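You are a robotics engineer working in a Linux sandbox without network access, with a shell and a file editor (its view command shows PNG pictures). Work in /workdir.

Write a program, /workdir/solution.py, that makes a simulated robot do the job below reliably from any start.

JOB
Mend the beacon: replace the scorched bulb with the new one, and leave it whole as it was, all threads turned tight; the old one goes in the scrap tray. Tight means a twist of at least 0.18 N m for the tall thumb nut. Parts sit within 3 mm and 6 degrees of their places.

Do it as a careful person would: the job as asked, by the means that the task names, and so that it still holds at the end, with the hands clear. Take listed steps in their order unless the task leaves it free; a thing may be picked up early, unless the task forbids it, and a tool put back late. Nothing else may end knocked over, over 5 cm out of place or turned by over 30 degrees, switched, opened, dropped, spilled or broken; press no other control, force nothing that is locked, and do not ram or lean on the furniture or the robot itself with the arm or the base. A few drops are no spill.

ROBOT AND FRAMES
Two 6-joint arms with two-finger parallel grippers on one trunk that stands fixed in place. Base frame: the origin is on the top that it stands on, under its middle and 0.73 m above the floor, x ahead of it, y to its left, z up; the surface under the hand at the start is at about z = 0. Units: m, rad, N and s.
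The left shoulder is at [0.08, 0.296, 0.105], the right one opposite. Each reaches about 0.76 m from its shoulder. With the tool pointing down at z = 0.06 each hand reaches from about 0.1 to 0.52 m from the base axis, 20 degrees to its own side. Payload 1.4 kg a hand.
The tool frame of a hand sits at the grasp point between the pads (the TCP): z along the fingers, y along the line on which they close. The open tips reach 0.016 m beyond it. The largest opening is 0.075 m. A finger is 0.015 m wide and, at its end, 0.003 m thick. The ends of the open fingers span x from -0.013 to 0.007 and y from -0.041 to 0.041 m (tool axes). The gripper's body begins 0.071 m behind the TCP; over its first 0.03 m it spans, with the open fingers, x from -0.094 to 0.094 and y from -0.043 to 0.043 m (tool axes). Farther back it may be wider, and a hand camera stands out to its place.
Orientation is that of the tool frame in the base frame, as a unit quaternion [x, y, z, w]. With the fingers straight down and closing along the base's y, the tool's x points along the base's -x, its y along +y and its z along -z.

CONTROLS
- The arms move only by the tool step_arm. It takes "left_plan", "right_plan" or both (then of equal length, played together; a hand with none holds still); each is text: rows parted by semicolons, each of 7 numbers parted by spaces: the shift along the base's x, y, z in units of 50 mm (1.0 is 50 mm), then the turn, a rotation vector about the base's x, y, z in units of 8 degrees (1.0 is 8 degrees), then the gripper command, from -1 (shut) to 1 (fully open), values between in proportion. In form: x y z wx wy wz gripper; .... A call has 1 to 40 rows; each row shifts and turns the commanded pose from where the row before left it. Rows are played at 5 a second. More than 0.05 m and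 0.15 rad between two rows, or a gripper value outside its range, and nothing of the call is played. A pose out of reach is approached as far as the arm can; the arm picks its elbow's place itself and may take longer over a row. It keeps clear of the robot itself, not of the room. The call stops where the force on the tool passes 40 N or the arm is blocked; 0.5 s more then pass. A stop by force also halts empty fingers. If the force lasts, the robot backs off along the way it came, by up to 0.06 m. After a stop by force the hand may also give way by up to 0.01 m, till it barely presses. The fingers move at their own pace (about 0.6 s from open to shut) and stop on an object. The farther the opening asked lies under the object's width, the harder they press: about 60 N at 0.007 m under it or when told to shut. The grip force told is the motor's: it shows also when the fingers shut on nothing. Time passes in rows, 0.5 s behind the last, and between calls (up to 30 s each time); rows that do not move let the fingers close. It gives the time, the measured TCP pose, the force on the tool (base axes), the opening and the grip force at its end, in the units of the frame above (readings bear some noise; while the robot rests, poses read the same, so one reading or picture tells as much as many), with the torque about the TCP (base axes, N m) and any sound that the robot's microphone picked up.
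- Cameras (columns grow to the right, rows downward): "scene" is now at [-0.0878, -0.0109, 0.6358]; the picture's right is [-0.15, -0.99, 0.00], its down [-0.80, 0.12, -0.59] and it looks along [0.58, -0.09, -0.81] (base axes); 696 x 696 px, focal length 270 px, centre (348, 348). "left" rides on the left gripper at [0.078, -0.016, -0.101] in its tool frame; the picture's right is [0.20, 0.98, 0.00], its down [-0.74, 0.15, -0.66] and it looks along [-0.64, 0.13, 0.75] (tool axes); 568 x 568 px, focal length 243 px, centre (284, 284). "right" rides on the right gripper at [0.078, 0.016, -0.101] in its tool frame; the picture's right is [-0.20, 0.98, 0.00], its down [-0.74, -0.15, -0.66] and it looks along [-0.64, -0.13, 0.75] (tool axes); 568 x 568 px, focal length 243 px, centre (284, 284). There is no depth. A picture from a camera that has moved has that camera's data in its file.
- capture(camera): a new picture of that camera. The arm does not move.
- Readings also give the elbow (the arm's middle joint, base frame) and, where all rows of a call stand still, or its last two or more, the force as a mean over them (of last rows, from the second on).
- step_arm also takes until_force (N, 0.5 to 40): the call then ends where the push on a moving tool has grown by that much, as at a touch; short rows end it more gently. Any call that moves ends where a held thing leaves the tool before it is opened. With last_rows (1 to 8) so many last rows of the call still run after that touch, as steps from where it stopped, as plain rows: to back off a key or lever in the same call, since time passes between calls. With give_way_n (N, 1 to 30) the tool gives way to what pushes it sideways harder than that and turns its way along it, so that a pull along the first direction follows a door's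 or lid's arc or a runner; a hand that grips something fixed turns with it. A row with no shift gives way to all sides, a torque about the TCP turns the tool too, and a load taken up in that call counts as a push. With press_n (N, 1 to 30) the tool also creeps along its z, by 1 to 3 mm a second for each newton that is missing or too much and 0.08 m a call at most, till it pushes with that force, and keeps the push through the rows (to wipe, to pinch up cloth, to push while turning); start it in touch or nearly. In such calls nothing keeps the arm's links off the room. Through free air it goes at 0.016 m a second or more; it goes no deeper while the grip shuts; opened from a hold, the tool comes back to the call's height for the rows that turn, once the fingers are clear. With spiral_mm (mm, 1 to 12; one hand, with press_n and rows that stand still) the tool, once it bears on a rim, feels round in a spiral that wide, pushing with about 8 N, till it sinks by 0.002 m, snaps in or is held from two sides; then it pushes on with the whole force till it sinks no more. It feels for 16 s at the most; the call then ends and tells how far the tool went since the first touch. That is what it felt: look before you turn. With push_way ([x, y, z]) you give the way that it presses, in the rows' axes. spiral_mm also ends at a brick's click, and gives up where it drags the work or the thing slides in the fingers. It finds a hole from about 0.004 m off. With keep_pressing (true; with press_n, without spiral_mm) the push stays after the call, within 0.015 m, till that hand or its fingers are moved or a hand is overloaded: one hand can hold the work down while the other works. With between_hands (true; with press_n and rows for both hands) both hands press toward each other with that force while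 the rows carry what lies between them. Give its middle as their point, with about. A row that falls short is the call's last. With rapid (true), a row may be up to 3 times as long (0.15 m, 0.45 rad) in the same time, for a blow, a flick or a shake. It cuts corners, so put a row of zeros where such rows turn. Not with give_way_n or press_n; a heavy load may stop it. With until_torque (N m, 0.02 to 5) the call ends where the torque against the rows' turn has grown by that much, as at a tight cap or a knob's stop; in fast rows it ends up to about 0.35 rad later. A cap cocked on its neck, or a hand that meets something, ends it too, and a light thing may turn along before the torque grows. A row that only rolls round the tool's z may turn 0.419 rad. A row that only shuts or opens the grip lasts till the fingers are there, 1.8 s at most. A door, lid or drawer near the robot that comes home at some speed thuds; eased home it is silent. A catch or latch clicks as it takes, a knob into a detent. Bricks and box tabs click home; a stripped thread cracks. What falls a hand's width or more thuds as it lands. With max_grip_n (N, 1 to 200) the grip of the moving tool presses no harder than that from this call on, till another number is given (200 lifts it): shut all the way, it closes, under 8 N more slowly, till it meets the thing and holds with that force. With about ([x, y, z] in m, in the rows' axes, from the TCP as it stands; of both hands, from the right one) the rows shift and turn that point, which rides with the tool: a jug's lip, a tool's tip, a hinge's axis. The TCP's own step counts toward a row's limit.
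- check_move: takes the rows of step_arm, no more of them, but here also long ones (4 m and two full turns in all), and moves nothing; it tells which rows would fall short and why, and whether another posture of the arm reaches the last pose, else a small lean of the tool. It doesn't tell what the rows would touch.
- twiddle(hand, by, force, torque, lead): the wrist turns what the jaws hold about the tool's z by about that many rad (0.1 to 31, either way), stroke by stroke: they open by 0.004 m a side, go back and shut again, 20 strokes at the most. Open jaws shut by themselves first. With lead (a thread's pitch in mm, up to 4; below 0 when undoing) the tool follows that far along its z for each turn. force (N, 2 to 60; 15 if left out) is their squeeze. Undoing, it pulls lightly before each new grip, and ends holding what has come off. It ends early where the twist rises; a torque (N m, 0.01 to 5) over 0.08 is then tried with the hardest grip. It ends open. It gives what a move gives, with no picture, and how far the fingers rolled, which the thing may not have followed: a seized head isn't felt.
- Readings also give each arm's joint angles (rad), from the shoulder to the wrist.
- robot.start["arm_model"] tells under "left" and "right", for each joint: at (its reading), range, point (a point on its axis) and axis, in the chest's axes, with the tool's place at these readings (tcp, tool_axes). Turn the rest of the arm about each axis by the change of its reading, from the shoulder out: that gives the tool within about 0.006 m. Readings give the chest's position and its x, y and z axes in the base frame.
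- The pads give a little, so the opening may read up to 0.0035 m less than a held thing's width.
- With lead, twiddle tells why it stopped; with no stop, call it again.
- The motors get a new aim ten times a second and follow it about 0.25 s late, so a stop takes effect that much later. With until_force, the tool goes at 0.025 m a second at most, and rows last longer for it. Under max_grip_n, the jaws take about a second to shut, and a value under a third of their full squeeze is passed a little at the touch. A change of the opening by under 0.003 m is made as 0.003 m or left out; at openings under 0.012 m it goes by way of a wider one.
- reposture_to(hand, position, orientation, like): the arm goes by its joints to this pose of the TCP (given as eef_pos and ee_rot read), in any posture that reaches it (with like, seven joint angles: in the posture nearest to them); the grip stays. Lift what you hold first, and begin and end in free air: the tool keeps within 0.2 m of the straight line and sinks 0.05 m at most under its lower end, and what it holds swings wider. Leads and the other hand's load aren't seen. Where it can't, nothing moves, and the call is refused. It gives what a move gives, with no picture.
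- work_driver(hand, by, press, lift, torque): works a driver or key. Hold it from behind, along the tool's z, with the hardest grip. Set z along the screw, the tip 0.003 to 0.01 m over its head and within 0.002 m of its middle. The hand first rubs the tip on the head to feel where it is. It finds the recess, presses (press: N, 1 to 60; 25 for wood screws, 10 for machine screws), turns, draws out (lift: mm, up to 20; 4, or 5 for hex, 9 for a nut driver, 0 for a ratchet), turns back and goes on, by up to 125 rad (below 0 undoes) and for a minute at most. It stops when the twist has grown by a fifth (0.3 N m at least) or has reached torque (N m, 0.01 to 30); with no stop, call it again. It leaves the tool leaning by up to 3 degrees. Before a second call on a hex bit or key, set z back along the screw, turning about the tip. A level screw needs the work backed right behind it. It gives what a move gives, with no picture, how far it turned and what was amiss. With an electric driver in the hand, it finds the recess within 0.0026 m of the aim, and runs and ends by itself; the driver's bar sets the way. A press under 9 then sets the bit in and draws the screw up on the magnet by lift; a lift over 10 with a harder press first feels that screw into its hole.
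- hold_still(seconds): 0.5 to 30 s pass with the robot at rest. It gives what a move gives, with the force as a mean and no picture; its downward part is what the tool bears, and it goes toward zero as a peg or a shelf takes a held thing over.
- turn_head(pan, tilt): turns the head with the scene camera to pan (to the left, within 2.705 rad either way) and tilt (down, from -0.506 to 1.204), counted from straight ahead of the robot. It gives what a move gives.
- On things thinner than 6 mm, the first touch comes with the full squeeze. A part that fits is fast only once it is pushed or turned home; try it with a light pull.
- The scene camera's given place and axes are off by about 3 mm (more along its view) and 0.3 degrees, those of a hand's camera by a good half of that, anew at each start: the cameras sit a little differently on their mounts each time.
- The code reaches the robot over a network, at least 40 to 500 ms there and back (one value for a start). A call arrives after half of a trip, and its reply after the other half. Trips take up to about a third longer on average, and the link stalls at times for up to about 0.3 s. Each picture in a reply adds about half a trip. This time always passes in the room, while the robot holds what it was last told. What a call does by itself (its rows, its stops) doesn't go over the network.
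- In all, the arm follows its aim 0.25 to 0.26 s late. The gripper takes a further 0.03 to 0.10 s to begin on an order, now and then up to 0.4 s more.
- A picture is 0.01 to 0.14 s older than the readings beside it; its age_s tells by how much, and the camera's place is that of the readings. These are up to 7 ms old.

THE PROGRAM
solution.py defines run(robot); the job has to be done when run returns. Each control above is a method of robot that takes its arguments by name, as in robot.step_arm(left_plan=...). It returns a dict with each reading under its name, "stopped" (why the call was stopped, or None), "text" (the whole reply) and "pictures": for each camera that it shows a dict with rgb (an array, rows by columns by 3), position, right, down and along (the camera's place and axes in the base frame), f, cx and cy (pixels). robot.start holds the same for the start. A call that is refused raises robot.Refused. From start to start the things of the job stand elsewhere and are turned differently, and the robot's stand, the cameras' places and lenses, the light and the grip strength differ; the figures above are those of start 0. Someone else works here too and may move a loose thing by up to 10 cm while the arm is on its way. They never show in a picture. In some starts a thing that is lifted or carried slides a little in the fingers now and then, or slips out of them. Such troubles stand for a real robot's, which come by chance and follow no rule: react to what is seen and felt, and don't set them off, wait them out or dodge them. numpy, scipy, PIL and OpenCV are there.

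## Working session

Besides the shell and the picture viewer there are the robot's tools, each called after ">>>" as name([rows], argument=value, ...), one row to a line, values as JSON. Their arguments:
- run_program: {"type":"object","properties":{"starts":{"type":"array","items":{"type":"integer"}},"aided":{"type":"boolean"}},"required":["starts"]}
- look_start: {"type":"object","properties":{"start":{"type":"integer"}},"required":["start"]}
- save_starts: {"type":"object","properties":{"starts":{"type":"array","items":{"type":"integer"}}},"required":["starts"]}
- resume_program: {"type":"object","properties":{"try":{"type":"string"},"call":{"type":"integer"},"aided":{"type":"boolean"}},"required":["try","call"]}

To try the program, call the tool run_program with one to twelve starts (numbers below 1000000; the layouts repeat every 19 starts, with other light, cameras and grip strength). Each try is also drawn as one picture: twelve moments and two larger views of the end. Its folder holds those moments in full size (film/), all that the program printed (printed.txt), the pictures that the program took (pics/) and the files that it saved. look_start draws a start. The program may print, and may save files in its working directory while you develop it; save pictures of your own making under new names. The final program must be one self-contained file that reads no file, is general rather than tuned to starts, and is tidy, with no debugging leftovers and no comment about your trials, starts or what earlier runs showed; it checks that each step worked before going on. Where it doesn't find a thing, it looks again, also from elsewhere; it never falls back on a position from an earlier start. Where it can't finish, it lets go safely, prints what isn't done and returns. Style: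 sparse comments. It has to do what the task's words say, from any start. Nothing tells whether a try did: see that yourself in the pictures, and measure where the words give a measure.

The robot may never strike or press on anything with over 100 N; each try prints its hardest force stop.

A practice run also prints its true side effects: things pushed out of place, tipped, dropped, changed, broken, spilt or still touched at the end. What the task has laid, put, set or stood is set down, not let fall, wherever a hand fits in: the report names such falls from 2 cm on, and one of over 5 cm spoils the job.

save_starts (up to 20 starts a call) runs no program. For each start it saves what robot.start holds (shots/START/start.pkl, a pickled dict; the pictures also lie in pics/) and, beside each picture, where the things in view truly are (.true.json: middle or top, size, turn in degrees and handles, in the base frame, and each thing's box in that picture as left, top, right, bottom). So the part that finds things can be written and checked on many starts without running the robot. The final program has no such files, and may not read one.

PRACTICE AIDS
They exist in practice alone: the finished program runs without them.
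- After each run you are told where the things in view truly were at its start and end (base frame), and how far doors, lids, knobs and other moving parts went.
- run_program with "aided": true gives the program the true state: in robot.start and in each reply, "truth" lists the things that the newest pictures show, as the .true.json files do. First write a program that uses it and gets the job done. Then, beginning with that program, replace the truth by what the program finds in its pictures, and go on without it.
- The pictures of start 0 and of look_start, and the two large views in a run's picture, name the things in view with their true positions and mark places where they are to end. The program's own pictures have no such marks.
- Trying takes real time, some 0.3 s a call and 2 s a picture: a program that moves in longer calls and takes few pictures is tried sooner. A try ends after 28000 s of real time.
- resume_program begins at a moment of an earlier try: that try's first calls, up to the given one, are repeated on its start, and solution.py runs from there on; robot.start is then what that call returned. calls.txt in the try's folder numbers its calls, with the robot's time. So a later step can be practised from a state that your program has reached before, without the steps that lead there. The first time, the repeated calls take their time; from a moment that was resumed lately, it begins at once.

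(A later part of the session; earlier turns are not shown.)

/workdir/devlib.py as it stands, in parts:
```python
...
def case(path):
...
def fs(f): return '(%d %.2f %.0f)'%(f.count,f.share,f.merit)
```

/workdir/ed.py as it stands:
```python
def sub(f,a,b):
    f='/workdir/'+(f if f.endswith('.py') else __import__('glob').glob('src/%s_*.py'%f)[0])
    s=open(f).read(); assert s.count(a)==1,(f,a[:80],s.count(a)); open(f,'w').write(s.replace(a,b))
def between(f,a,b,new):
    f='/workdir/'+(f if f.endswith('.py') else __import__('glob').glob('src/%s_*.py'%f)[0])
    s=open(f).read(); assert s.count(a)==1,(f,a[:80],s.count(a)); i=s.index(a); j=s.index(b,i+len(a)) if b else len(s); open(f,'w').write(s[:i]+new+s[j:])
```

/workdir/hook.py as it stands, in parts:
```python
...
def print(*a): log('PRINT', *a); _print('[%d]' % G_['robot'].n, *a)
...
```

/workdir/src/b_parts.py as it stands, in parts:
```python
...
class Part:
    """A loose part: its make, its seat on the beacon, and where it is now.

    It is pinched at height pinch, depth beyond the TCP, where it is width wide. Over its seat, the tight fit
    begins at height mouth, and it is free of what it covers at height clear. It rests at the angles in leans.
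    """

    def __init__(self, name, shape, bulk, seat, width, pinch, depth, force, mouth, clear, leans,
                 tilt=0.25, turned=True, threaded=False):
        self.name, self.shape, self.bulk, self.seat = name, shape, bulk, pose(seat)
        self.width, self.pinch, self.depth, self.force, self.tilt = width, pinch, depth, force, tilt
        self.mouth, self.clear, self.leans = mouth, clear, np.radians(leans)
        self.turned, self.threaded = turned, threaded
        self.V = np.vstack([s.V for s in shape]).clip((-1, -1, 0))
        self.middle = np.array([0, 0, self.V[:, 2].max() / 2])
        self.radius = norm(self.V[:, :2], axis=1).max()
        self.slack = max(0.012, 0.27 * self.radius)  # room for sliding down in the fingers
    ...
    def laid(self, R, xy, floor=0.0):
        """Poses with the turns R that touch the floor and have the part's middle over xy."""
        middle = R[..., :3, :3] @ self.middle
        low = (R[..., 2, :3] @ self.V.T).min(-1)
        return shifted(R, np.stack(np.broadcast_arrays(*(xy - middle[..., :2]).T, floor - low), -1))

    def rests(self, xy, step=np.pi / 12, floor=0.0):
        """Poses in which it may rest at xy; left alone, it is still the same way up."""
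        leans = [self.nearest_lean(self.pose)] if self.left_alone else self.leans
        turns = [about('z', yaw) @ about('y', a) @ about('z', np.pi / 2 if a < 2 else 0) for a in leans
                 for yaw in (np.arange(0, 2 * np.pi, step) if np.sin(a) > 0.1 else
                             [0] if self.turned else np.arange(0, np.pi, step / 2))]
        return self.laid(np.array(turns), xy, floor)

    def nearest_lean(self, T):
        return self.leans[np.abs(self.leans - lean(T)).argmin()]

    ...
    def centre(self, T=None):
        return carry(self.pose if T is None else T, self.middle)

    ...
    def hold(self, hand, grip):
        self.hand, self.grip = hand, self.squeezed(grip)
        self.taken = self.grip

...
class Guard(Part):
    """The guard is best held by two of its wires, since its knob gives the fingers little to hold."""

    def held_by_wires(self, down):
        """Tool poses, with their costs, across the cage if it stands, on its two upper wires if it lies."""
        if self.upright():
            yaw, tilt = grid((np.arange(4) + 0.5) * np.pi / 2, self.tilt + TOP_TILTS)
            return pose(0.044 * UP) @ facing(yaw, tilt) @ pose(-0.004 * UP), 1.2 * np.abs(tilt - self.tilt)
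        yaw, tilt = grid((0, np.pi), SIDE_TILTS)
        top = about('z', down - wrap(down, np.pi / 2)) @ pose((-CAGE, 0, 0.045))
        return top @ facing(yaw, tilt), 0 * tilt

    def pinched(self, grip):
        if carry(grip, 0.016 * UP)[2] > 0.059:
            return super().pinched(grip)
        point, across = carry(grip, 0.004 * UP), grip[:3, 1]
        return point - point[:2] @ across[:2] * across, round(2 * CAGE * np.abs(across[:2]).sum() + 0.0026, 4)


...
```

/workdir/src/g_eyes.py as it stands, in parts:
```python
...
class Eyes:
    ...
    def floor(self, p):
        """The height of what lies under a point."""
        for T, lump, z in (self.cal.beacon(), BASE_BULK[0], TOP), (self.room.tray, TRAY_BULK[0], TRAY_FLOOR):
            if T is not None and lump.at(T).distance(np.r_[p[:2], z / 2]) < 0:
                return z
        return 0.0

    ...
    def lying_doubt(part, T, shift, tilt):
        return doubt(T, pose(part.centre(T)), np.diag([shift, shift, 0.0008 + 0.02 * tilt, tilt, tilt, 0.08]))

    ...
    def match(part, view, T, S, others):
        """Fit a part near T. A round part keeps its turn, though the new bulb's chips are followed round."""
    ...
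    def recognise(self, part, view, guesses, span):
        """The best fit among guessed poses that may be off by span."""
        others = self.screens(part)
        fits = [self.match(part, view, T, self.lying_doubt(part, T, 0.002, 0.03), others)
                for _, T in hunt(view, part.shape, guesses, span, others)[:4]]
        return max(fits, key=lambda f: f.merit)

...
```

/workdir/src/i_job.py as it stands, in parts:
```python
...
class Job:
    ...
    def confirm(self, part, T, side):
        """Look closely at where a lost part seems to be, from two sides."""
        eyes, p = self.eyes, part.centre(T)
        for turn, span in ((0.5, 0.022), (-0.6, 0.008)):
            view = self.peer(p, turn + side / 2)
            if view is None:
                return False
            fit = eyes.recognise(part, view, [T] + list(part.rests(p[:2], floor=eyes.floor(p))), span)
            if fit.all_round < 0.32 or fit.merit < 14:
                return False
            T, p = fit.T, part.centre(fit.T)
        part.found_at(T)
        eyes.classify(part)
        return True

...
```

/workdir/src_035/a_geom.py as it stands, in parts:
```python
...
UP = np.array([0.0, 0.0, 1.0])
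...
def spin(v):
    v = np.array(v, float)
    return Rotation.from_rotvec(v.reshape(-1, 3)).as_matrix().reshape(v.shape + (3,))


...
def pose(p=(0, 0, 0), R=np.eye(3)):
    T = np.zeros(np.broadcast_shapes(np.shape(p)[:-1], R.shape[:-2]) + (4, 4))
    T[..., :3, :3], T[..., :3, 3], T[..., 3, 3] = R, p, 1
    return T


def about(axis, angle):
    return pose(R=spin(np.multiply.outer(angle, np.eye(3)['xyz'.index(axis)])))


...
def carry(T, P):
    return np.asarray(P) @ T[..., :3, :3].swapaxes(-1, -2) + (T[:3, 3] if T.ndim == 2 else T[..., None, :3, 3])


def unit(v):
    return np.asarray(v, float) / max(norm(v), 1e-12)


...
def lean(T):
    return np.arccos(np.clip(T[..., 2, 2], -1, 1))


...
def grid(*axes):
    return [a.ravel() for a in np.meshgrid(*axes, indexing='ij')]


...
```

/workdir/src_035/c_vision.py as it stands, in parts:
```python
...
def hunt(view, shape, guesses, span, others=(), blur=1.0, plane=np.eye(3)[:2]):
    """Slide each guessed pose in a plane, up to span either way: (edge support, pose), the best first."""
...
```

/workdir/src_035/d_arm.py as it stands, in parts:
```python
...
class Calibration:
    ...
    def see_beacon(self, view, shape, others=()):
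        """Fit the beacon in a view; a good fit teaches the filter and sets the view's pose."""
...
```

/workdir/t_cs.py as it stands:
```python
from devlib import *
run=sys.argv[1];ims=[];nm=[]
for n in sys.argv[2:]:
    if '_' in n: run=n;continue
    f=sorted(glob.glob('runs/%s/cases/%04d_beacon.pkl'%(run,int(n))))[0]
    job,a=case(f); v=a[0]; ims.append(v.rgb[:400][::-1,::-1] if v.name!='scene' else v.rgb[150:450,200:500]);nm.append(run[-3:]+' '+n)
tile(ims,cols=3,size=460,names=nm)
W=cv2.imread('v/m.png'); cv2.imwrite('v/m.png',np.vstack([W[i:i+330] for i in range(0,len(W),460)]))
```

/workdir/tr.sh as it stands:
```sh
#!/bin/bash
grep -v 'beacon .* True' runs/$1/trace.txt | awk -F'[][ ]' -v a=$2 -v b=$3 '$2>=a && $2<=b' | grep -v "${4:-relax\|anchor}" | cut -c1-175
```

>>> run_program(starts=[108,110,112,114], aided=true)

```text
start 108: the program ran to its end; ended at 1438 s after 428 calls; force stops 0; side effects: none; picture: runs/038_start108/film.png
truly, at the start (base frame, m): red lens middle [0.24, 0.01, 0.055], turned -90.0 degrees; wire guard middle [0.24, 0.01, 0.067], turned -90.0 degrees; new bulb middle [0.294, 0.186, 0.01], turned 130.0 degrees; tall thumb nut middle [0.24, 0.074, 0.049], turned -90.0 degrees; tall thumb nut middle [0.24, -0.054, 0.049], turned -90.0 degrees; scrap tray inside top [0.35, -0.19, 0.004], turned -90.0 degrees; standby battery middle [0.34, 0.405, 0.029], turned -90.0 degrees; scrap tray middle [0.35, -0.19, 0.013], turned -90.0 degrees; standby battery middle [0.34, 0.465, 0.029], turned -90.0 degrees; red clamp bar middle [0.225, 0.425, 0.005], turned -90.0 degrees; leaflet middle [0.521, 0.015, 0.133], turned -91.0 degrees; clear fuse cover middle [0.135, 0.43, 0.015], turned -90.0 degrees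; brass thumb nut middle [0.135, 0.53, 0.009], turned 90.0 degrees; brass thumb nut middle [0.135, 0.59, 0.009], turned 90.0 degrees; leaflet middle [0.529, 0.7, 0.133], turned -90.0 degrees
truly, at the end (base frame, m): red lens middle [0.239, 0.009, 0.055], turned -89.0 degrees; wire guard middle [0.24, 0.01, 0.067], turned -89.0 degrees; new bulb middle [0.115, -0.015, 0.02], turned 108.0 degrees; tall thumb nut middle [0.117, 0.058, 0.014], turned -100.0 degrees; tall thumb nut middle [0.333, 0.164, 0.013], turned -111.0 degrees; scrap tray inside top [0.35, -0.19, 0.004], turned -90.0 degrees; scrap tray middle [0.35, -0.19, 0.013], turned -90.0 degrees; standby battery middle [0.34, 0.405, 0.029], turned -90.0 degrees; red clamp bar middle [0.225, 0.425, 0.005], turned -90.0 degrees; leaflet middle [0.521, 0.015, 0.133], turned -91.0 degrees; clear fuse cover middle [0.135, 0.43, 0.015], turned -90.0 degrees; standby battery middle [0.34, 0.465, 0.029], turned -90.0 degrees; brass thumb nut middle [0.135, 0.53, 0.009], turned 90.0 degrees; brass thumb nut middle [0.135, 0.59, 0.009], turned 90.0 degrees
[0 0] == 0 find
[5 6] == 1 bulb
[57 133] == 2 nut
[85 250] == 3 nut
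[125 387] == 4 guard off
[137] INJECT drop (0.241,0.010,0.148 h-45 t7) [([0.244, 0.011, 0.081], 6)]
[137] bring the guard to the table: injected
[164 502] == 5 guard on
[176] INJECT drop (0.302,0.166,0.148 h27 t13) [([0.342, 0.17, 0.036], 0)]
[176] bring the guard to the seat: injected
[225 722] == 6 guard off
[236] INJECT drop (0.243,0.014,0.145 h-135 t15) [([0.24, 0.009, 0.067], 0)]
[236] bring the guard to the table: injected
[266 847] == 7 guard on
[278] INJECT drop (0.217,-0.187,0.111 h2 t17) [([0.165, -0.255, 0.024], 101)]
[278] bring the guard to the seat: injected
[295] bring the guard to the seat: no hand can take the guard as it lies
[311] bring the guard to the seat: no hand can take the guard as it lies
[340] bring the guard to the seat: the right hand was stopped: stopped in row 11 (right hand): the held thing left the tool; the commanded pose is now the measured one
[428 1438] done

start 110: the program ran to its end; ended at 1133 s after 313 calls; force stops 0; side effects: none; picture: runs/038_start110/film.png
truly, at the start (base frame, m): red lens middle [0.29, -0.09, 0.055], turned -90.0 degrees; wire guard middle [0.29, -0.09, 0.067], turned -90.0 degrees; new bulb middle [0.091, 0.104, 0.01], turned -23.0 degrees; tall thumb nut middle [0.29, -0.026, 0.049], turned -90.0 degrees; tall thumb nut middle [0.29, -0.154, 0.049], turned -90.0 degrees; scrap tray inside top [0.4, -0.29, 0.004], turned -90.0 degrees; standby battery middle [0.39, 0.305, 0.029], turned -90.0 degrees; standby battery middle [0.39, 0.365, 0.029], turned -90.0 degrees; scrap tray middle [0.4, -0.29, 0.013], turned -90.0 degrees; red clamp bar middle [0.275, 0.325, 0.005], turned -90.0 degrees; clear fuse cover middle [0.185, 0.33, 0.015], turned -90.0 degrees; leaflet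 middle [0.572, -0.076, 0.133], turned -90.0 degrees; brass thumb nut middle [0.185, 0.49, 0.009], turned 90.0 degrees; leaflet middle [0.579, 0.6, 0.133], turned -90.0 degrees
truly, at the end (base frame, m): red lens middle [0.289, -0.091, 0.055], turned -88.0 degrees; wire guard middle [0.29, -0.09, 0.067], turned -91.0 degrees; new bulb middle [0.178, -0.005, 0.02], turned -104.0 degrees; tall thumb nut middle [0.102, -0.061, 0.014], turned -124.0 degrees; tall thumb nut middle [0.181, -0.081, 0.014], turned -33.0 degrees; scrap tray inside top [0.4, -0.29, 0.004], turned -90.0 degrees; scrap tray middle [0.4, -0.29, 0.013], turned -90.0 degrees; leaflet middle [0.572, -0.076, 0.133], turned -90.0 degrees; red clamp bar middle [0.275, 0.325, 0.005], turned -90.0 degrees
[0 0] == 0 find
[5 7] == 1 bulb
[47 117] == 2 nut
[76 252] == 3 nut
[104 373] == 4 guard off
[117] INJECT drop (0.297,0.067,0.137 h-77 t19) [([0.353, 0.045, 0.026], 98)]
[117] bring the guard to the table: injected
[150] bring the guard to the table: the guard did not stay where it was put
[180 670] == 5 guard on
[191] INJECT drop (0.143,0.092,0.085 h111 t13) [([0.143, 0.095, 0.036], 0)]
[191] bring the guard to the seat: injected
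[228 847] == 6 guard off
[240] INJECT drop (0.287,-0.092,0.142 h-45 t20) [([0.291, -0.091, 0.067], 0)]
[240] bring the guard to the table: injected
[267 967] == 7 guard on
[279] INJECT drop (0.277,0.118,0.091 h102 t14) [([0.28, 0.117, 0.036], 0)]
[279] bring the guard to the seat: injected
[313 1133] done

start 112: the program ran to its end; ended at 4795 s after 712 calls; force stops 0; side effects: none; picture: runs/038_start112/film.png
truly, at the start (base frame, m): red lens middle [0.34, -0.04, 0.055], turned -90.0 degrees; wire guard middle [0.34, -0.04, 0.067], turned -90.0 degrees; new bulb middle [0.432, -0.029, 0.01], turned 85.0 degrees; tall thumb nut middle [0.34, 0.024, 0.049], turned -90.0 degrees; tall thumb nut middle [0.34, -0.104, 0.049], turned -90.0 degrees; scrap tray inside top [0.45, -0.24, 0.004], turned -90.0 degrees; standby battery middle [0.44, 0.355, 0.029], turned -90.0 degrees; scrap tray middle [0.45, -0.24, 0.013], turned -90.0 degrees; red clamp bar middle [0.325, 0.375, 0.005], turned -90.0 degrees; standby battery middle [0.44, 0.415, 0.029], turned -90.0 degrees; clear fuse cover middle [0.235, 0.38, 0.015], turned -90.0 degrees; brass thumb nut middle [0.235, 0.54, 0.009], turned 90.0 degrees; leaflet middle [0.617, -0.049, 0.133], turned -91.0 degrees; leaflet middle [0.629, 0.65, 0.133], turned -90.0 degrees
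truly, at the end (base frame, m): red lens middle [0.34, -0.04, 0.055], turned -90.0 degrees; wire guard middle [0.292, 0.059, 0.038], turned 9.0 degrees; new bulb middle [0.218, -0.025, 0.02], turned -104.0 degrees; tall thumb nut middle [0.217, 0.061, 0.014], turned -178.0 degrees; tall thumb nut middle [0.34, -0.22, 0.014], turned -15.0 degrees; scrap tray inside top [0.45, -0.24, 0.004], turned -90.0 degrees; clear fuse cover middle [0.235, 0.38, 0.015], turned -90.0 degrees; red clamp bar middle [0.325, 0.375, 0.005], turned -90.0 degrees; brass thumb nut middle [0.235, 0.48, 0.009], turned 90.0 degrees; standby battery middle [0.44, 0.355, 0.029], turned -90.0 degrees; standby battery middle [0.44, 0.415, 0.029], turned -90.0 degrees; scrap tray middle [0.45, -0.24, 0.013], turned -90.0 degrees; brass thumb nut middle [0.235, 0.54, 0.009], turned 90.0 degrees
[0 0] == 0 find
[5 7] == 1 bulb
[84 234] == 2 nut
[113 369] == 3 nut
[143 510] == 4 guard off
[155] INJECT drop (0.332,0.138,0.122 h-9 t17) [([0.339, 0.141, 0.036], 0)]
[155] bring the guard to the table: injected
[183 629] == 5 guard on
[195] INJECT drop (0.308,0.120,0.125 h39 t13) [([0.292, 0.059, 0.038], 75)]
[195] bring the guard to the seat: injected
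[208] bring the guard to the seat: no hand can take the guard as it lies
[228] bring the guard to the seat: no hand can take the guard as it lies
[257] bring the guard to the seat: no hand can take the guard as it lies
[304] bring the guard to the seat: no hand can take the guard as it lies
[324] bring the guard to the seat: no hand can take the guard as it lies
[342] bring the guard to the seat: no hand can take the guard as it lies
[389] bring the guard to the seat: no hand can take the guard as it lies
[513] bring the guard to the seat: no hand can take the guard as it lies
[539] bring the guard to the seat: no hand can take the guard as it lies
[558] bring the guard to the seat: no hand can take the guard as it lies
[711] Stopped: the guard is not to be seen

start 114: the program ran to its end; ended at 3194 s after 662 calls; force stops 0; side effects: none; picture: runs/038_start114/film.png
truly, at the start (base frame, m): red lens middle [0.24, 0.01, 0.055], turned -90.0 degrees; wire guard middle [0.24, 0.01, 0.067], turned -90.0 degrees; new bulb middle [0.155, 0.144, 0.01], turned -122.0 degrees; tall thumb nut middle [0.24, 0.074, 0.049], turned -90.0 degrees; tall thumb nut middle [0.24, -0.054, 0.049], turned -90.0 degrees; scrap tray inside top [0.29, -0.131, 0.004], turned -157.0 degrees; leaflet middle [0.481, 0.07, 0.133], turned -92.0 degrees; standby battery middle [0.34, 0.405, 0.029], turned -90.0 degrees; scrap tray middle [0.29, -0.131, 0.013], turned -157.0 degrees; standby battery middle [0.34, 0.465, 0.029], turned -90.0 degrees; red clamp bar middle [0.225, 0.425, 0.005], turned -90.0 degrees; clear fuse cover middle [0.135, 0.43, 0.015], turned -90.0 degrees; brass thumb nut middle [0.135, 0.53, 0.009], turned 90.0 degrees
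truly, at the end (base frame, m): red lens middle [0.24, 0.009, 0.055], turned -90.0 degrees; wire guard middle [0.239, 0.01, 0.067], turned 90.0 degrees; new bulb middle [0.087, 0.059, 0.01], turned 64.0 degrees; tall thumb nut middle [0.335, -0.24, 0.014], turned -176.0 degrees; tall thumb nut middle [0.118, 0.062, 0.014], turned -106.0 degrees; scrap tray inside top [0.29, -0.131, 0.004], turned -157.0 degrees; scrap tray middle [0.29, -0.131, 0.013], turned -157.0 degrees; leaflet middle [0.482, 0.07, 0.133], turned -92.0 degrees; standby battery middle [0.34, 0.405, 0.029], turned -90.0 degrees; red clamp bar middle [0.225, 0.425, 0.005], turned -90.0 degrees; clear fuse cover middle [0.135, 0.43, 0.015], turned -90.0 degrees
[0 0] == 0 find
[5 6] == 1 bulb
[37 84] == 2 nut
[65 205] == 3 nut
[105 354] == 4 guard off
[118] INJECT drop (0.259,0.123,0.178 h-34 t18) [([0.305, 0.213, 0.024], 101)]
[118] bring the guard to the table: injected
[167 592] == 5 guard on
[179] INJECT drop (0.172,-0.053,0.157 h104 t12) [([0.078, -0.068, 0.03], 134)]
[179] bring the guard to the seat: injected
[189] bring the guard to the seat: no hand can take the guard as it lies
[205] bring the guard to the seat: no hand can take the guard as it lies
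[267] bring the guard to the seat: no hand can take the guard as it lies
[402 1931] == 6 guard off
[415] INJECT drop (0.300,0.176,0.106 h-25 t17) [([0.292, 0.17, 0.036], 0)]
[415] bring the guard to the table: injected
[443 2042] == 7 guard on
[455] INJECT drop (0.263,0.034,0.156 h-131 t11) [([0.345, 0.076, 0.03], 134)]
[455] bring the guard to the seat: injected
[486] bring the guard to the seat: no hand can take the guard as it lies
[507] bring the guard to the seat: no hand can take the guard as it lies
[530] bring the guard to the seat: no hand can take the guard as it lies
[553] bring the guard to the seat: no hand can take the guard as it lies
[662 3194] done
```

```bash
cd /workdir; ./tr.sh 038_start112 195 262 'relax\|anchor\|jaws\|beacon' | cut -c1-170; echo; ./tr.sh 038_start108 278 345 'relax\|anchor\|beacon\|travel' | cut -c1-170; OMP_NUM_THREADS=1 python t_cs.py 038_start112 $(ls runs/038_start112/cases | grep beacon | cut -c1-4 | awk '$1>198 && $1<212' | head -6)
```

```text
[195 668] PRINT INJECT drop (0.308,0.120,0.125 h39 t13) [([0.292, 0.059, 0.038], 75)]
[195 668] PRINT bring the guard to the seat: injected
[199 674] travel left home
[201 677]    sightings scene []
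[201 677] travel left (0.288,0.134,0.168 h-36 t9)
[204 691]    sightings left [[0.296, 0.064, 0.032], [0.295, 0.063, 0.032], [0.296, 0.063, 0.032]]
[204 691] travel left (0.283,0.067,0.116 h-11 t9)
[206 723] travel left (0.301,0.074,0.108 h-79 t9)
[208 733] confirm guard True table err [ 9.5  6.1 -6.8] tilt 132/75
[208 733] PRINT bring the guard to the seat: no hand can take the guard as it lies
[212 742] travel left home
[214 746]    sightings scene []
[214 746] travel left (0.283,0.083,0.168 h-44 t9)
[216 760]    sightings left [[0.314, 0.005, 0.025], [0.299, 0.059, 0.032], [0.304, 0.062, 0.032]]
[216 760] travel left (0.301,0.008,0.109 h-15 t9)
[218 793] confirm guard False lost err [ 9.5  6.1 -6.8] tilt 132/75
[218 793] travel left (0.286,0.061,0.116 h-11 t9)
[220 802] travel left (0.296,0.080,0.115 h-79 t9)
[222 813] confirm guard True table err [ 6.1  9.  -6. ] tilt 134/75
[223 820] travel left (0.313,0.106,0.158 h0 t23)
[227 828]    creep () [ 0.3  0.2 -0.1  0.1  0.   0. ] [1.3, -0.1, 0.6]
[228 834] PRINT bring the guard to the seat: no hand can take the guard as it lies
[232 839] travel left home
[234 842]    sightings scene []
[234 842] travel left (0.280,0.086,0.168 h-44 t9)
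[237 858]    sightings left [[0.301, 0.066, 0.032], [0.294, 0.061, 0.032], [0.299, 0.066, 0.032]]
[237 858] travel left (0.288,0.068,0.116 h-10 t9)
[239 890] travel left (0.296,0.081,0.115 h-79 t9)
[241 901] confirm guard False lost err [ 6.1  9.  -6. ] tilt 134/75
[241 901] travel left (0.320,0.134,0.168 h-33 t9)
[243 906]    sightings left [[0.295, 0.069, 0.032], [0.299, 0.065, 0.032], [0.296, 0.067, 0.032]]
[243 906] travel left (0.319,-0.013,0.143 h-50 t17)
[245 939] travel left (0.218,0.004,0.162 h-62 t17)
[247 958]    sightings left [[0.282, 0.065, 0.032]]
[247 958] travel left (0.270,0.067,0.116 h-12 t9)
[249 991] travel left (0.302,0.074,0.108 h-79 t9)
[251 1000] confirm guard True table err [ 5.5  8.2 -6.5] tilt 134/75
[252 1006] travel left (0.312,0.105,0.157 h0 t23)
[256 1014]    creep () [-0.2  0.1  0.2 -0.1  0.   0. ] [-0.7, 1.3, 0.6]
[257 1019] PRINT bring the guard to the seat: no hand can take the guard as it lies
[261 1025] travel left home

[278 882] PRINT INJECT drop (0.217,-0.187,0.111 h2 t17) [([0.165, -0.255, 0.024], 101)]
[278 882] PRINT bring the guard to the seat: injected
[280 885]    jaws [0.01] 0.01 0.1
[284 890]    sightings scene [[0.194, -0.246, 0.035], [0.193, -0.245, 0.035], [0.464, -0.203, 0.025]]
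[286 903]    jaws [0.075] 0.0748 0.0
[287 903] confirm guard False lost err [53.1 68.  76.1] tilt 5/101
[289 911] confirm guard False lost err [53.1 68.  76.1] tilt 5/101
[291 922]    sightings right [[0.167, -0.257, 0.025], [0.166, -0.257, 0.025], [0.168, -0.256, 0.025]]
[295 963] confirm guard True table err [-0.5 -1.8  2.4] tilt 101/101
[295 963] PRINT bring the guard to the seat: no hand can take the guard as it lies
[297 968]    jaws [0.075] 0.0748 0.1
[301 973]    sightings scene [[0.194, -0.246, 0.035], [0.194, -0.245, 0.035]]
[305 997] confirm guard True table err [ 0.8 -2.7  1.3] tilt 101/101
[306 1003]    jaws [0.0] 0.0 42.2
[310 1010]    creep () [-1.4  1.5 -0.8  0.1  0.   0. ] [-2.4, -0.1, -0.1]
[311 1014] PRINT bring the guard to the seat: no hand can take the guard as it lies
[313 1016]    jaws [0.01] 0.01 0.1
[317 1022]    sightings scene [[0.213, -0.21, 0.035]]
[319 1035]    jaws [0.075] 0.0749 0.1
[320 1035] confirm guard False lost err [-20.2 -36.7   1.3] tilt 101/101
[323 1049]    sightings left [[0.236, -0.226, 0.025], [0.187, -0.222, 0.025], [0.191, -0.214, 0.025]]
[326 1087] confirm guard False lost err [-20.2 -36.7   1.3] tilt 101/101
[330 1106] confirm guard True table err [ 0.5 -2.7  0.8] tilt 103/101
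[332 1115]    jaws [0.0558] 0.0559 0.1
[333 1115]    refind guard (141 0.46 66) (171 0.51 86)  off [ 0.5  0.6 -0.1  0.  -0.8  0.1] True err [ 0.6 -2.5  0.3] tilt 103/101
[335 1130]    creep () [ 0.4  0.1  0.1  0.1  0.1 -0.1] [1.8, -0.2, 1.5]
[336 1133]    creep () [-0.7 -0.4 -0.1 -0.1  0.  -0.1] [1.2, -0.2, 0.0]
[337 1136]    creep () [ 0.4  0.5 -0.2 -0.1  0.  -0.2] [1.1, 0.8, -1.1]
[338 1137]    jaws [0.0, 50.0] 0.0405 54.8
[340 1142]    ! stopped in row 11 (right hand): the held thing left the tool; the commanded pose is now the measured one
[340 1142] PRINT bring the guard to the seat: the right hand was stopped: stopped in row 11 (right hand): the held thing left the tool; the commanded pose is now the meas
[342 1144]    jaws [0.01] 0.01 0.1
```

View /workdir/v/m.png

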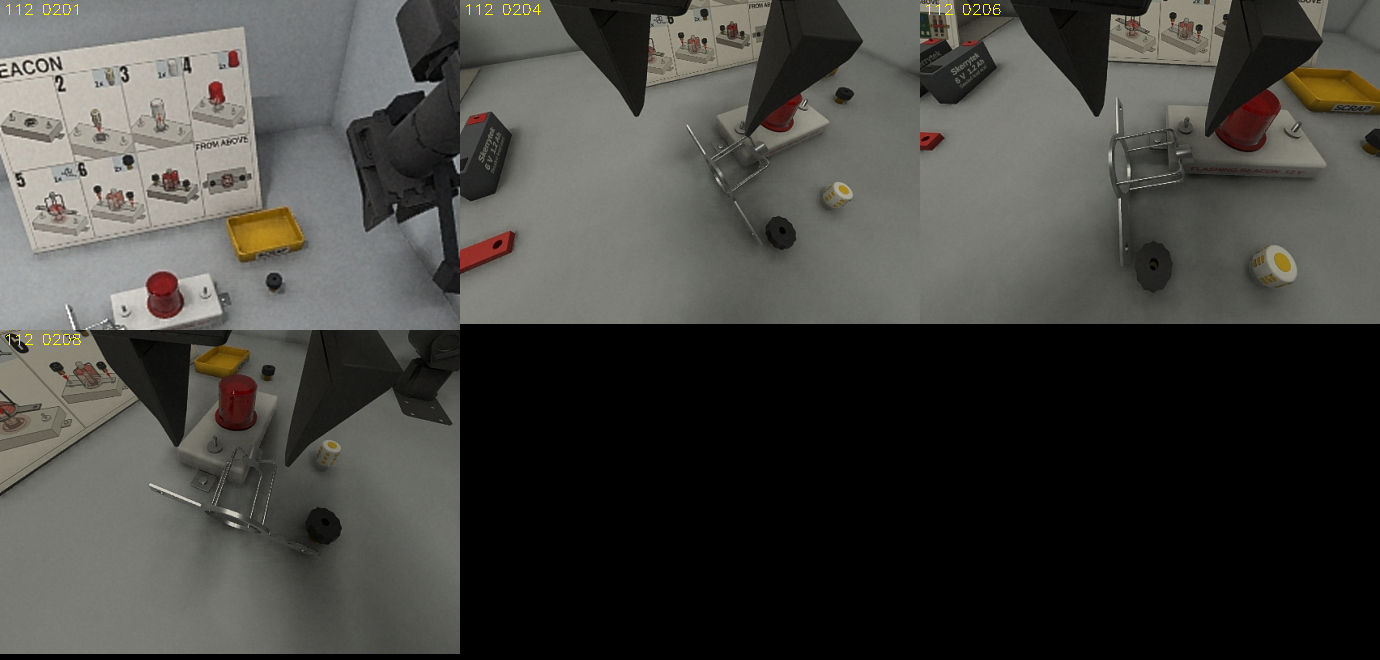

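```bash
cd /workdir && ./tr.sh 038_start108 338 400 'relax\|anchor\|beacon\|sightings\|jaws .0.0[1-9]\|creep ()' | cut -c1-150 | head -40; echo; ./tr.sh 038_start110 117 160 'relax\|anchor\|beacon\|sightings\|jaws .0.0[1-9]\|creep ()' | cut -c1-150; echo;  ./tr.sh 038_start114 118 167 'relax\|anchor\|beacon\|sightings\|jaws .0.0[1-9]\|creep ()' | cut -c1-150; grep -h 'confirm guard True\|jaws .0.0, 50' runs/038_start114/trace.txt | cut -c1-100 | tail -24
```

```text
[338 1137]    jaws [0.0, 50.0] 0.0405 54.8
[339 1139] travel right (0.193,-0.174,0.095 h-37 t-24)
[340 1142]    ! stopped in row 11 (right hand): the held thing left the tool; the commanded pose is now the measured one
[340 1142] PRINT bring the guard to the seat: the right hand was stopped: stopped in row 11 (right hand): the held thing left the tool; the commanded 
[344 1148] travel right home
[346 1150] travel right (0.220,-0.204,0.109 h68 t9)
[349 1163] travel right (0.208,-0.193,0.109 h-1 t9)
[351 1172] confirm guard True table err [ 7.3 -2.3  0.1] tilt 102/101
[351 1172] travel right (0.212,-0.198,0.086 h14 t12)
[354 1180]    refind guard (146 0.32 43) (197 0.40 62) WIDE off [ 0.2 -1.6 -0.1 -0.2  0.2 -0.1] True err [-2.1 -3.9  1.5] tilt 102/101
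[354 1180] travel right (0.203,-0.199,0.088 h14 t12)
[357 1196]    refind guard (177 0.38 62) (165 0.42 70)  off [-0.5 -0.  -0.3 -0.5  0.8 -0. ] False err [-2.1 -3.9  1.5] tilt 102/101
[362 1216]    jaws [0.0, 50.0] 0.0408 54.8
[363 1218] travel right (0.192,-0.174,0.095 h-37 t0)
[365 1221]    in_hand guard (132 0.29 21) (253 0.60 119) WIDE off [-0.1 -1.3 -0.7 -1.9 -0.9  0.3] True err [ 0.7 -1.1  2.2] tilt 88/89
[365 1221] travel right (0.188,-0.170,0.096 h-37 t-0)
[367 1228]    in_hand guard (257 0.60 127) (259 0.61 127)  off [-0.2 -0.3  0.1 -0.3 -0.2  0.1] False err [ 0.2 -0.8  2.4] tilt 88/89
[370 1239]    creep (2.5,) [ 0.2 -0.9  0.6 -0.5 -0.2 -0. ] [2.0, 1.3, 2.9]
[374 1243]    refind guard (178 0.52 74) (182 0.51 83)  off [-0.1  2.2  0.9 -0.6 -0.7 -0.1] True err [ 3.6 -3.3 -1.3] tilt 102/101
[374 1243] travel right (0.189,-0.173,0.085 h144 t-34)
[377 1263]    refind guard (192 0.45 82) (261 0.61 135) WIDE off [-1.1 -0.6  0.3  0.6  0.5  0.8] True err [ 1.1 -1.9 -0.4] tilt 101/101
[382 1279]    jaws [0.0, 50.0] 0.0404 54.5
[383 1281] travel right (0.224,-0.212,0.097 h-28 t60)
[385 1289]    in_hand guard (143 0.61 87) (178 0.75 102)  off [-0.4 -0.7 -1.   0.2  0.3 -0.1] False err [ 4.8 -2.7  2.3] tilt 8/8
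[388 1301]    creep (2.5,) [-0.2 -0.5  1.5 -0.6 -0.3  0.3] [1.0, -0.7, 6.0]
[392 1306]    refind guard (111 0.30 17) (186 0.50 94) WIDE off [ 0.4 -2.9  1.8 -2.2  0.2  0.4] True err [ 4.9 -7.7  1.2] tilt 2/0
[392 1306] travel right (0.233,-0.225,0.095 h15 t13)
[395 1328]    refind guard (80 0.23 -5) (205 0.59 94) WIDE off [ 0.2 -0.7  1.2 -0.5 -0.4 -1.1] True err [ 0.9 -2.   0.5] tilt 1/0
[399 1340]    jaws [0.0, 50.0] 0.0572 54.7
[400 1342] travel right (0.241,0.009,0.152 h45 t14)

[117 412] PRINT INJECT drop (0.297,0.067,0.137 h-77 t19) [([0.353, 0.045, 0.026], 98)]
[117 412] PRINT bring the guard to the table: injected
[121 417] travel left home
[123 421] travel left (0.279,0.084,0.168 h-45 t9)
[126 437] travel left (0.328,0.052,0.119 h-7 t9)
[128 470] travel left (0.350,0.061,0.108 h-75 t9)
[130 480] confirm guard True table err [-4.8  0.4 -1.8] tilt 100/98
[130 480] travel left (0.361,0.043,0.087 h-14 t2)
[133 491]    refind guard (208 0.39 36) (239 0.45 94) WIDE off [ 0.2 -1.8 -1.   0.8 -0.2 -0.4] True err [-1.6  2.1  0.6] tilt 99/98
[138 521]    jaws [0.0, 50.0] 0.0407 52.2
[139 524] travel left (0.345,0.112,0.095 h-58 t12)
[141 526]    in_hand guard (253 0.36 72) (309 0.46 127) WIDE off [ 0.2  0.7  0.4 -0.9  0.1  0.4] True err [ 0.5  0.6 -3.9] tilt 92/90
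[141 526] travel left (0.344,0.114,0.099 h-58 t12)
[143 538]    in_hand guard (315 0.47 131) (315 0.47 134)  off [ 0.1 -0.2 -0.1 -0.  -0.1  0.2] False err [ 1.   1.3 -3.8] tilt 92/90
[146 553]    creep (2.5,) [-1.6  2.8 -5.3  0.6  0.6  0. ] [-0.9, -0.6, 0.3]
[150 558]    refind guard (142 0.25 -17) (214 0.37 55) WIDE off [ 0.2  0.2  0.8 -0.1 -1.1  1.5] False err [1.2 5.  2.4] tilt 101/101
[150 558] PRINT bring the guard to the table: the guard did not stay where it was put
[154 586] travel left home
[156 590] travel left (0.315,0.120,0.116 h1 t9)
[159 604] travel left (0.332,0.133,0.106 h-67 t9)

[118 395] PRINT INJECT drop (0.259,0.123,0.178 h-34 t18) [([0.305, 0.213, 0.024], 101)]
[118 395] PRINT bring the guard to the table: injected
[121 398] travel left home
[123 400] travel left (0.298,0.212,0.109 h16 t9)
[126 420] travel left (0.300,0.227,0.108 h-53 t9)
[128 432] confirm guard True table err [3.3 1.5 0.8] tilt 100/101
[128 432] travel left (0.319,0.208,0.088 h-32 t30)
[131 440]    refind guard (380 0.54 160) (347 0.49 131)  off [-0.8 -0.3 -0.  -0.6  1.  -0.6] True err [3.4 1.7 0.8] tilt 100/101
[136 469]    jaws [0.0, 50.0] 0.0409 47.0
[137 471] travel left (0.109,-0.101,0.095 h-7 t40)
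[139 477]    in_hand guard (302 0.44 121) (453 0.66 240) WIDE off [-0.7 -0.4 -0.1 -1.2  0.5  0.5] True err [ 3.8 -0.4  1.3] tilt 91/90
[139 477] travel left (0.108,-0.101,0.094 h-7 t40)
[141 496]    in_hand guard (467 0.68 247) (466 0.68 247)  off [ 0.  0.  0. -0. -0. -0.] False err [ 2.6 -0.  -0. ] tilt 91/90
[144 516]    creep (2.5,) [-1.7  3.  -1.9  0.9  0.5 -0.2] [-0.5, -1.2, 2.1]
[148 520]    refind guard (299 0.42 99) (365 0.52 167) WIDE off [ 0.  -0.2 -0.1 -0.3 -0.  -0.2] True err [2.6 0.1 1. ] tilt 101/101
[148 520] travel right (0.113,-0.098,0.087 h-8 t-33)
[148 520] travel left home
[152 554]    refind guard (214 0.51 100) (259 0.69 160) WIDE off [ 0.8  0.7  0.3  0.5 -0.4 -0.7] True err [1.  0.4 0.5] tilt 101/101
[157 569]    jaws [0.0, 50.0] 0.0409 47.4
[158 571] travel right (0.111,-0.114,0.096 h130 t60)
[160 577]    in_hand guard (193 0.86 128) (192 0.85 129)  off [-0.1  0.1 -0.2 -0.3  0.3 -0.2] False err [2.1 2.1 0.8] tilt 9/9
[163 588]    creep (2.5,) [-0.5 -1.2 -3.5 -0.7 -0.4  0.2] [-0.3, 0.2, 1.6]
[167 592]    refind guard (268 0.82 187) (269 0.83 188)  off [-0.8 -0.7  1.3  0.1  0.4 -0.5] True err [2.6 1.7 0.6] tilt 0/0
[167 592] == 5 guard on
[167 592] travel right (0.101,-0.102,0.094 h175 t15)
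[113 383]    jaws [0.0, 50.0] 0.0573 47.0
[128 432] confirm guard True table err [3.3 1.5 0.8] tilt 100/101
[136 469]    jaws [0.0, 50.0] 0.0409 47.0
[157 569]    jaws [0.0, 50.0] 0.0409 47.4
[174 624]    jaws [0.0, 50.0] 0.0573 47.9
[189 670] confirm guard True table err [3.1 0.6 1. ] tilt 134/134
[199 717] confirm guard True table err [2.9 0.5 1. ] tilt 135/134
[260 1180] confirm guard True table err [ 1.4 -2.9  6.8] tilt 132/101
[334 1687] confirm guard True table err [ 3.3 -0.8  1.2] tilt 103/101
[343 1730]    jaws [0.0, 50.0] 0.0416 48.0
[364 1812]    jaws [0.0, 50.0] 0.0417 46.2
[381 1866]    jaws [0.0, 50.0] 0.0573 47.3
[410 1952]    jaws [0.0, 50.0] 0.0574 47.4
[426 2000] confirm guard True table err [ 2.2  1.  -1.2] tilt 1/0
[433 2024]    jaws [0.0, 50.0] 0.0573 47.7
[450 2071]    jaws [0.0, 50.0] 0.0573 47.0
[486 2272] confirm guard True table err [ 2.9  1.7 -0.4] tilt 134/134
[500 2357] confirm guard True table err [ 2.6  1.6 -0.1] tilt 134/134
[524 2476] confirm guard True table err [1.1 2.1 0.9] tilt 134/134
[547 2599] confirm guard True table err [1.7 1.7 0.3] tilt 134/134
[596 2965] confirm guard True table err [ 2.7  4.7 -1. ] tilt 101/101
[604 3003]    jaws [0.0, 50.0] 0.0413 47.3
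[622 3059]    jaws [0.0, 50.0] 0.0418 46.8
[639 3117]    jaws [0.0, 50.0] 0.0573 47.4
```

```bash
cd /workdir && cp -r src src_038 && cat > /tmp/p5.py <<'EOF'
from ed import *
between('b', "    def rests(self, xy, step=np.pi / 12, floor=0.0):", "        turns = [", '''    def rests(self, xy, step=np.pi / 12, floor=0.0, propped=False):
        """Poses in which it may rest at xy, or lie propped on something; left alone, it is the same way up."""
        leans = [self.nearest_lean(self.pose)] if self.left_alone else [*self.leans, *(self.props if propped else ())]
''')
sub('b', '''    begins at height mouth, and it is free of what it covers at height clear. It rests at the angles in leans.
    """
''', '''    begins at height mouth, and it is free of what it covers at height clear. It rests at the angles in leans.
    """

    props = ()
''')
sub('b', '''gives the fingers little to hold."""
''', '''gives the fingers little to hold."""

    props = np.radians([62, 75, 88, 113])

    def rocked(self, T, angle):
        """Poses a little turned and tipped from T that touch the same floor."""
        yaw, tip = grid((0, -angle, angle), (0, -angle, angle))
        R = about('z', yaw) @ pose(R=spin(np.outer(tip, unit(np.cross(UP, T[:3, 2])))) @ T[:3, :3])
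        return self.laid(R, self.centre(T)[:2], carry(T, self.V)[:, 2].min())
''')
between('g', "        fits = [self.match(part, view, T, self.lying_doubt(part, T, 0.002, 0.03), others)\n", "        return max(fits", '''        found = hunt(view, part.shape, guesses, span, others)[:4]
        for angle in (0.09, 0.04) if isinstance(part, Guard) else ():
            found = [hunt(view, part.shape, part.rocked(T, angle), 0.006, others)[0] if lean(T) > 0.6 else (support, T)
                     for support, T in found]
        fits = [self.match(part, view, T, self.lying_doubt(part, T, 0.002, 0.03), others) for _, T in found]
''')
sub('i', "list(part.rests(p[:2], floor=eyes.floor(p))), span)", "list(part.rests(p[:2], floor=eyes.floor(p), propped=True)), span)")
EOF
PYTHONPATH=. python /tmp/p5.py; cat > t_cf.py <<'EOF'
from devlib import *
import re
todo=[]
for run in sorted(glob.glob('runs/038_*'))+['runs/035_start108','runs/035_start115','runs/035_start112']:
    seen={}
    for f in sorted(glob.glob(run+'/cases/*_confirm.pkl')):
        n=int(os.path.basename(f)[:4]); L=[l for l in open(run+'/trace.txt') if 'confirm guard' in l and int(l[1:].split()[0])>n]
        if not L: continue
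        end=int(L[0][1:].split()[0]); vs=[g for g in sorted(glob.glob(run+'/cases/*_beacon.pkl')) if n<int(os.path.basename(g)[:4])<=end][-2:]
        if not vs or L[0].strip().endswith('/0'): continue
        key=(L[0].split('/')[-1],L[0].split()[4]); seen[key]=seen.get(key,0)+1
        if seen[key]<=2: todo.append((f,vs,L[0].strip()))
for f,vs,line in todo[int(sys.argv[1])::2]:
    job,(g,T,side)=case(f)
    if g.name!='guard': continue
    out=[];t0=time.time();T0=T
    for vf,span in zip(vs,(.022,.008)):
        job,a=case(vf);v=a[0];job.cal.see_beacon(*a);g=job.guard;p=g.centre(T)
        tr=[t for t in job.rig.now.get('truth') or [] if t['name']=='wire guard']
        fit=job.eyes.recognise(g,v,[T]+list(g.rests(p[:2],floor=job.eyes.floor(p),propped=True)),span);T=fit.T
        out.append('%s ar%.2f %s %.0f/%s'%(fs(fit),fit.all_round,((g.centre(T)-tr[0]['centre'])*1e3).round() if tr else None,np.degrees(lean(T)),tr and tr[0]['tilt']))
    print(f[5:8],f[14:17],f[-16:-12],line.split()[4],line.split()[-1],*out,'%.0fs'%(time.time()-t0),sep=' | ',flush=True)
EOF
export OMP_NUM_THREADS=1; (timeout 560 python t_cf.py 0 > p_a.txt 2>&1 & timeout 560 python t_cf.py 1 > p_b.txt 2>&1; wait); cat p_a.txt p_b.txt | sort | cut -c1-200
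```

```text
035 | 108 | 0148 | True | 1/110 | (143 0.37 49) ar0.24 [ 43. -50.  12.] 55/110 | (161 0.39 59) ar0.29 [ 44. -43.  12.] 58/110 | 31s
035 | 108 | 0168 | False | 1/110 | (97 0.36 22) ar0.30 [ 26. -16.   2.] 130/110 | (97 0.33 27) ar0.27 [ 30. -22.   8.] 125/110 | 27s
035 | 108 | 0172 | False | 1/110 | (80 0.34 16) ar0.32 [45. -3. -3.] 122/110 | 15s
035 | 108 | 0464 | False | 1/99 | (98 0.24 -1) ar0.17 [-25.  11.  16.] 55/99 | 10s
035 | 108 | 0467 | False | 1/99 | (32 0.12 -28) ar0.11 [-78.  -5.  -0.] 119/99 | 14s
035 | 112 | 0395 | False | 99/101 | (65 0.24 1) ar0.22 [311.  56.  15.] 1/101 | 17s
035 | 115 | 0172 | True | 102/101 | (318 0.74 183) ar0.72 [0. 0. 1.] 101/101 | (262 0.67 145) ar0.54 [-0. -0.  1.] 101/101 | 25s
035 | 115 | 0188 | True | 133/101 | (59 0.43 20) ar0.36 [49. -8. 12.] 1/101 | (91 0.42 33) ar0.40 [43. -3.  7.] 135/101 | 16s
038 | 108 | 0143 | True | 5/6 | (160 0.84 105) ar0.79 [-1.  1.  1.] 6/6 | (112 0.64 60) ar0.59 [1. 1. 1.] 5/6 | 23s
038 | 108 | 0284 | False | 5/101 | (331 0.79 212) ar0.73 [-0.  0.  2.] 102/101 | 11s
038 | 108 | 0287 | False | 5/101 | (55 0.33 8) ar0.19 [302.  72.  11.] 1/101 | 18s
038 | 108 | 0291 | True | 101/101 | (306 0.71 162) ar0.70 [ 0. -2.  1.] 101/101 | (301 0.70 155) ar0.69 [-0. -2.  2.] 101/101 | 19s
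038 | 108 | 0301 | True | 101/101 | (349 0.83 208) ar0.81 [1. 1. 1.] 101/101 | (322 0.76 182) ar0.74 [ 0. -3.  2.] 101/101 | 17s
038 | 110 | 0126 | True | 100/98 | (239 0.59 113) ar0.57 [-1.  1. -1.] 98/98 | (199 0.50 80) ar0.48 [-1.  3.  4.] 93/98 | 17s
038 | 110 | 0156 | True | 99/101 | (242 0.66 126) ar0.62 [ 0.  2. -1.] 102/101 | (224 0.47 55) ar0.36 [-4.  2. -2.] 103/101 | 21s
038 | 112 | 0204 | True | 132/75 | (166 0.42 71) ar0.37 [ 8.  3. -8.] 93/75 | (105 0.34 29) ar0.23 [ 6.  7. -6.] 138/75 | 21s
038 | 112 | 0216 | False | 132/75 | (125 0.29 16) ar0.27 [  5. -74.  31.] 125/75 | 14s
038 | 112 | 0218 | True | 134/75 | (148 0.40 51) ar0.39 [ 10.   1. -12.] 104/75 | (195 0.54 81) ar0.48 [-2.  0.  0.] 75/75 | 22s
038 | 112 | 0237 | False | 134/75 | (151 0.38 51) ar0.31 [ 9.  3. -7.] 92/75 | (125 0.43 46) ar0.33 [ 6.  6. -8.] 135/75 | 22s
038 | 114 | 0123 | True | 100/101 | (272 0.68 151) ar0.62 [4. 2. 0.] 101/101 | (280 0.63 124) ar0.55 [4. 1. 1.] 101/101 | 27s
038 | 114 | 0184 | True | 134/134 | (292 0.82 183) ar0.80 [3. 1. 1.] 134/134 | (283 0.74 166) ar0.71 [3. 1. 1.] 134/134 | 20s
038 | 114 | 0195 | True | 135/134 | (258 0.68 136) ar0.59 [ 3. -0.  1.] 134/134 | (280 0.72 165) ar0.67 [3. 0. 1.] 135/134 | 28s
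038 | 114 | 0211 | False | 135/101 | (332 0.81 192) ar0.80 [2. 0. 1.] 101/101 | (264 0.58 124) ar0.47 [2. 1. 1.] 101/101 | 21s
038 | 114 | 0216 | False | 135/101 | (57 0.20 -13) ar0.16 [-36. 122.  14.] 127/101 | 11s
038 | 114 | 0461 | False | 4/134 | (107 0.29 28) ar0.26 [-116.  -57.   27.] 120/134 | (50 0.31 12) ar0.25 [-103.  -74.   27.] 96/134 | 19s
038 | 114 | 0467 | False | 4/134 | (106 0.23 -7) ar0.18 [-303.  -45.    0.] 120/134 | 10s
```

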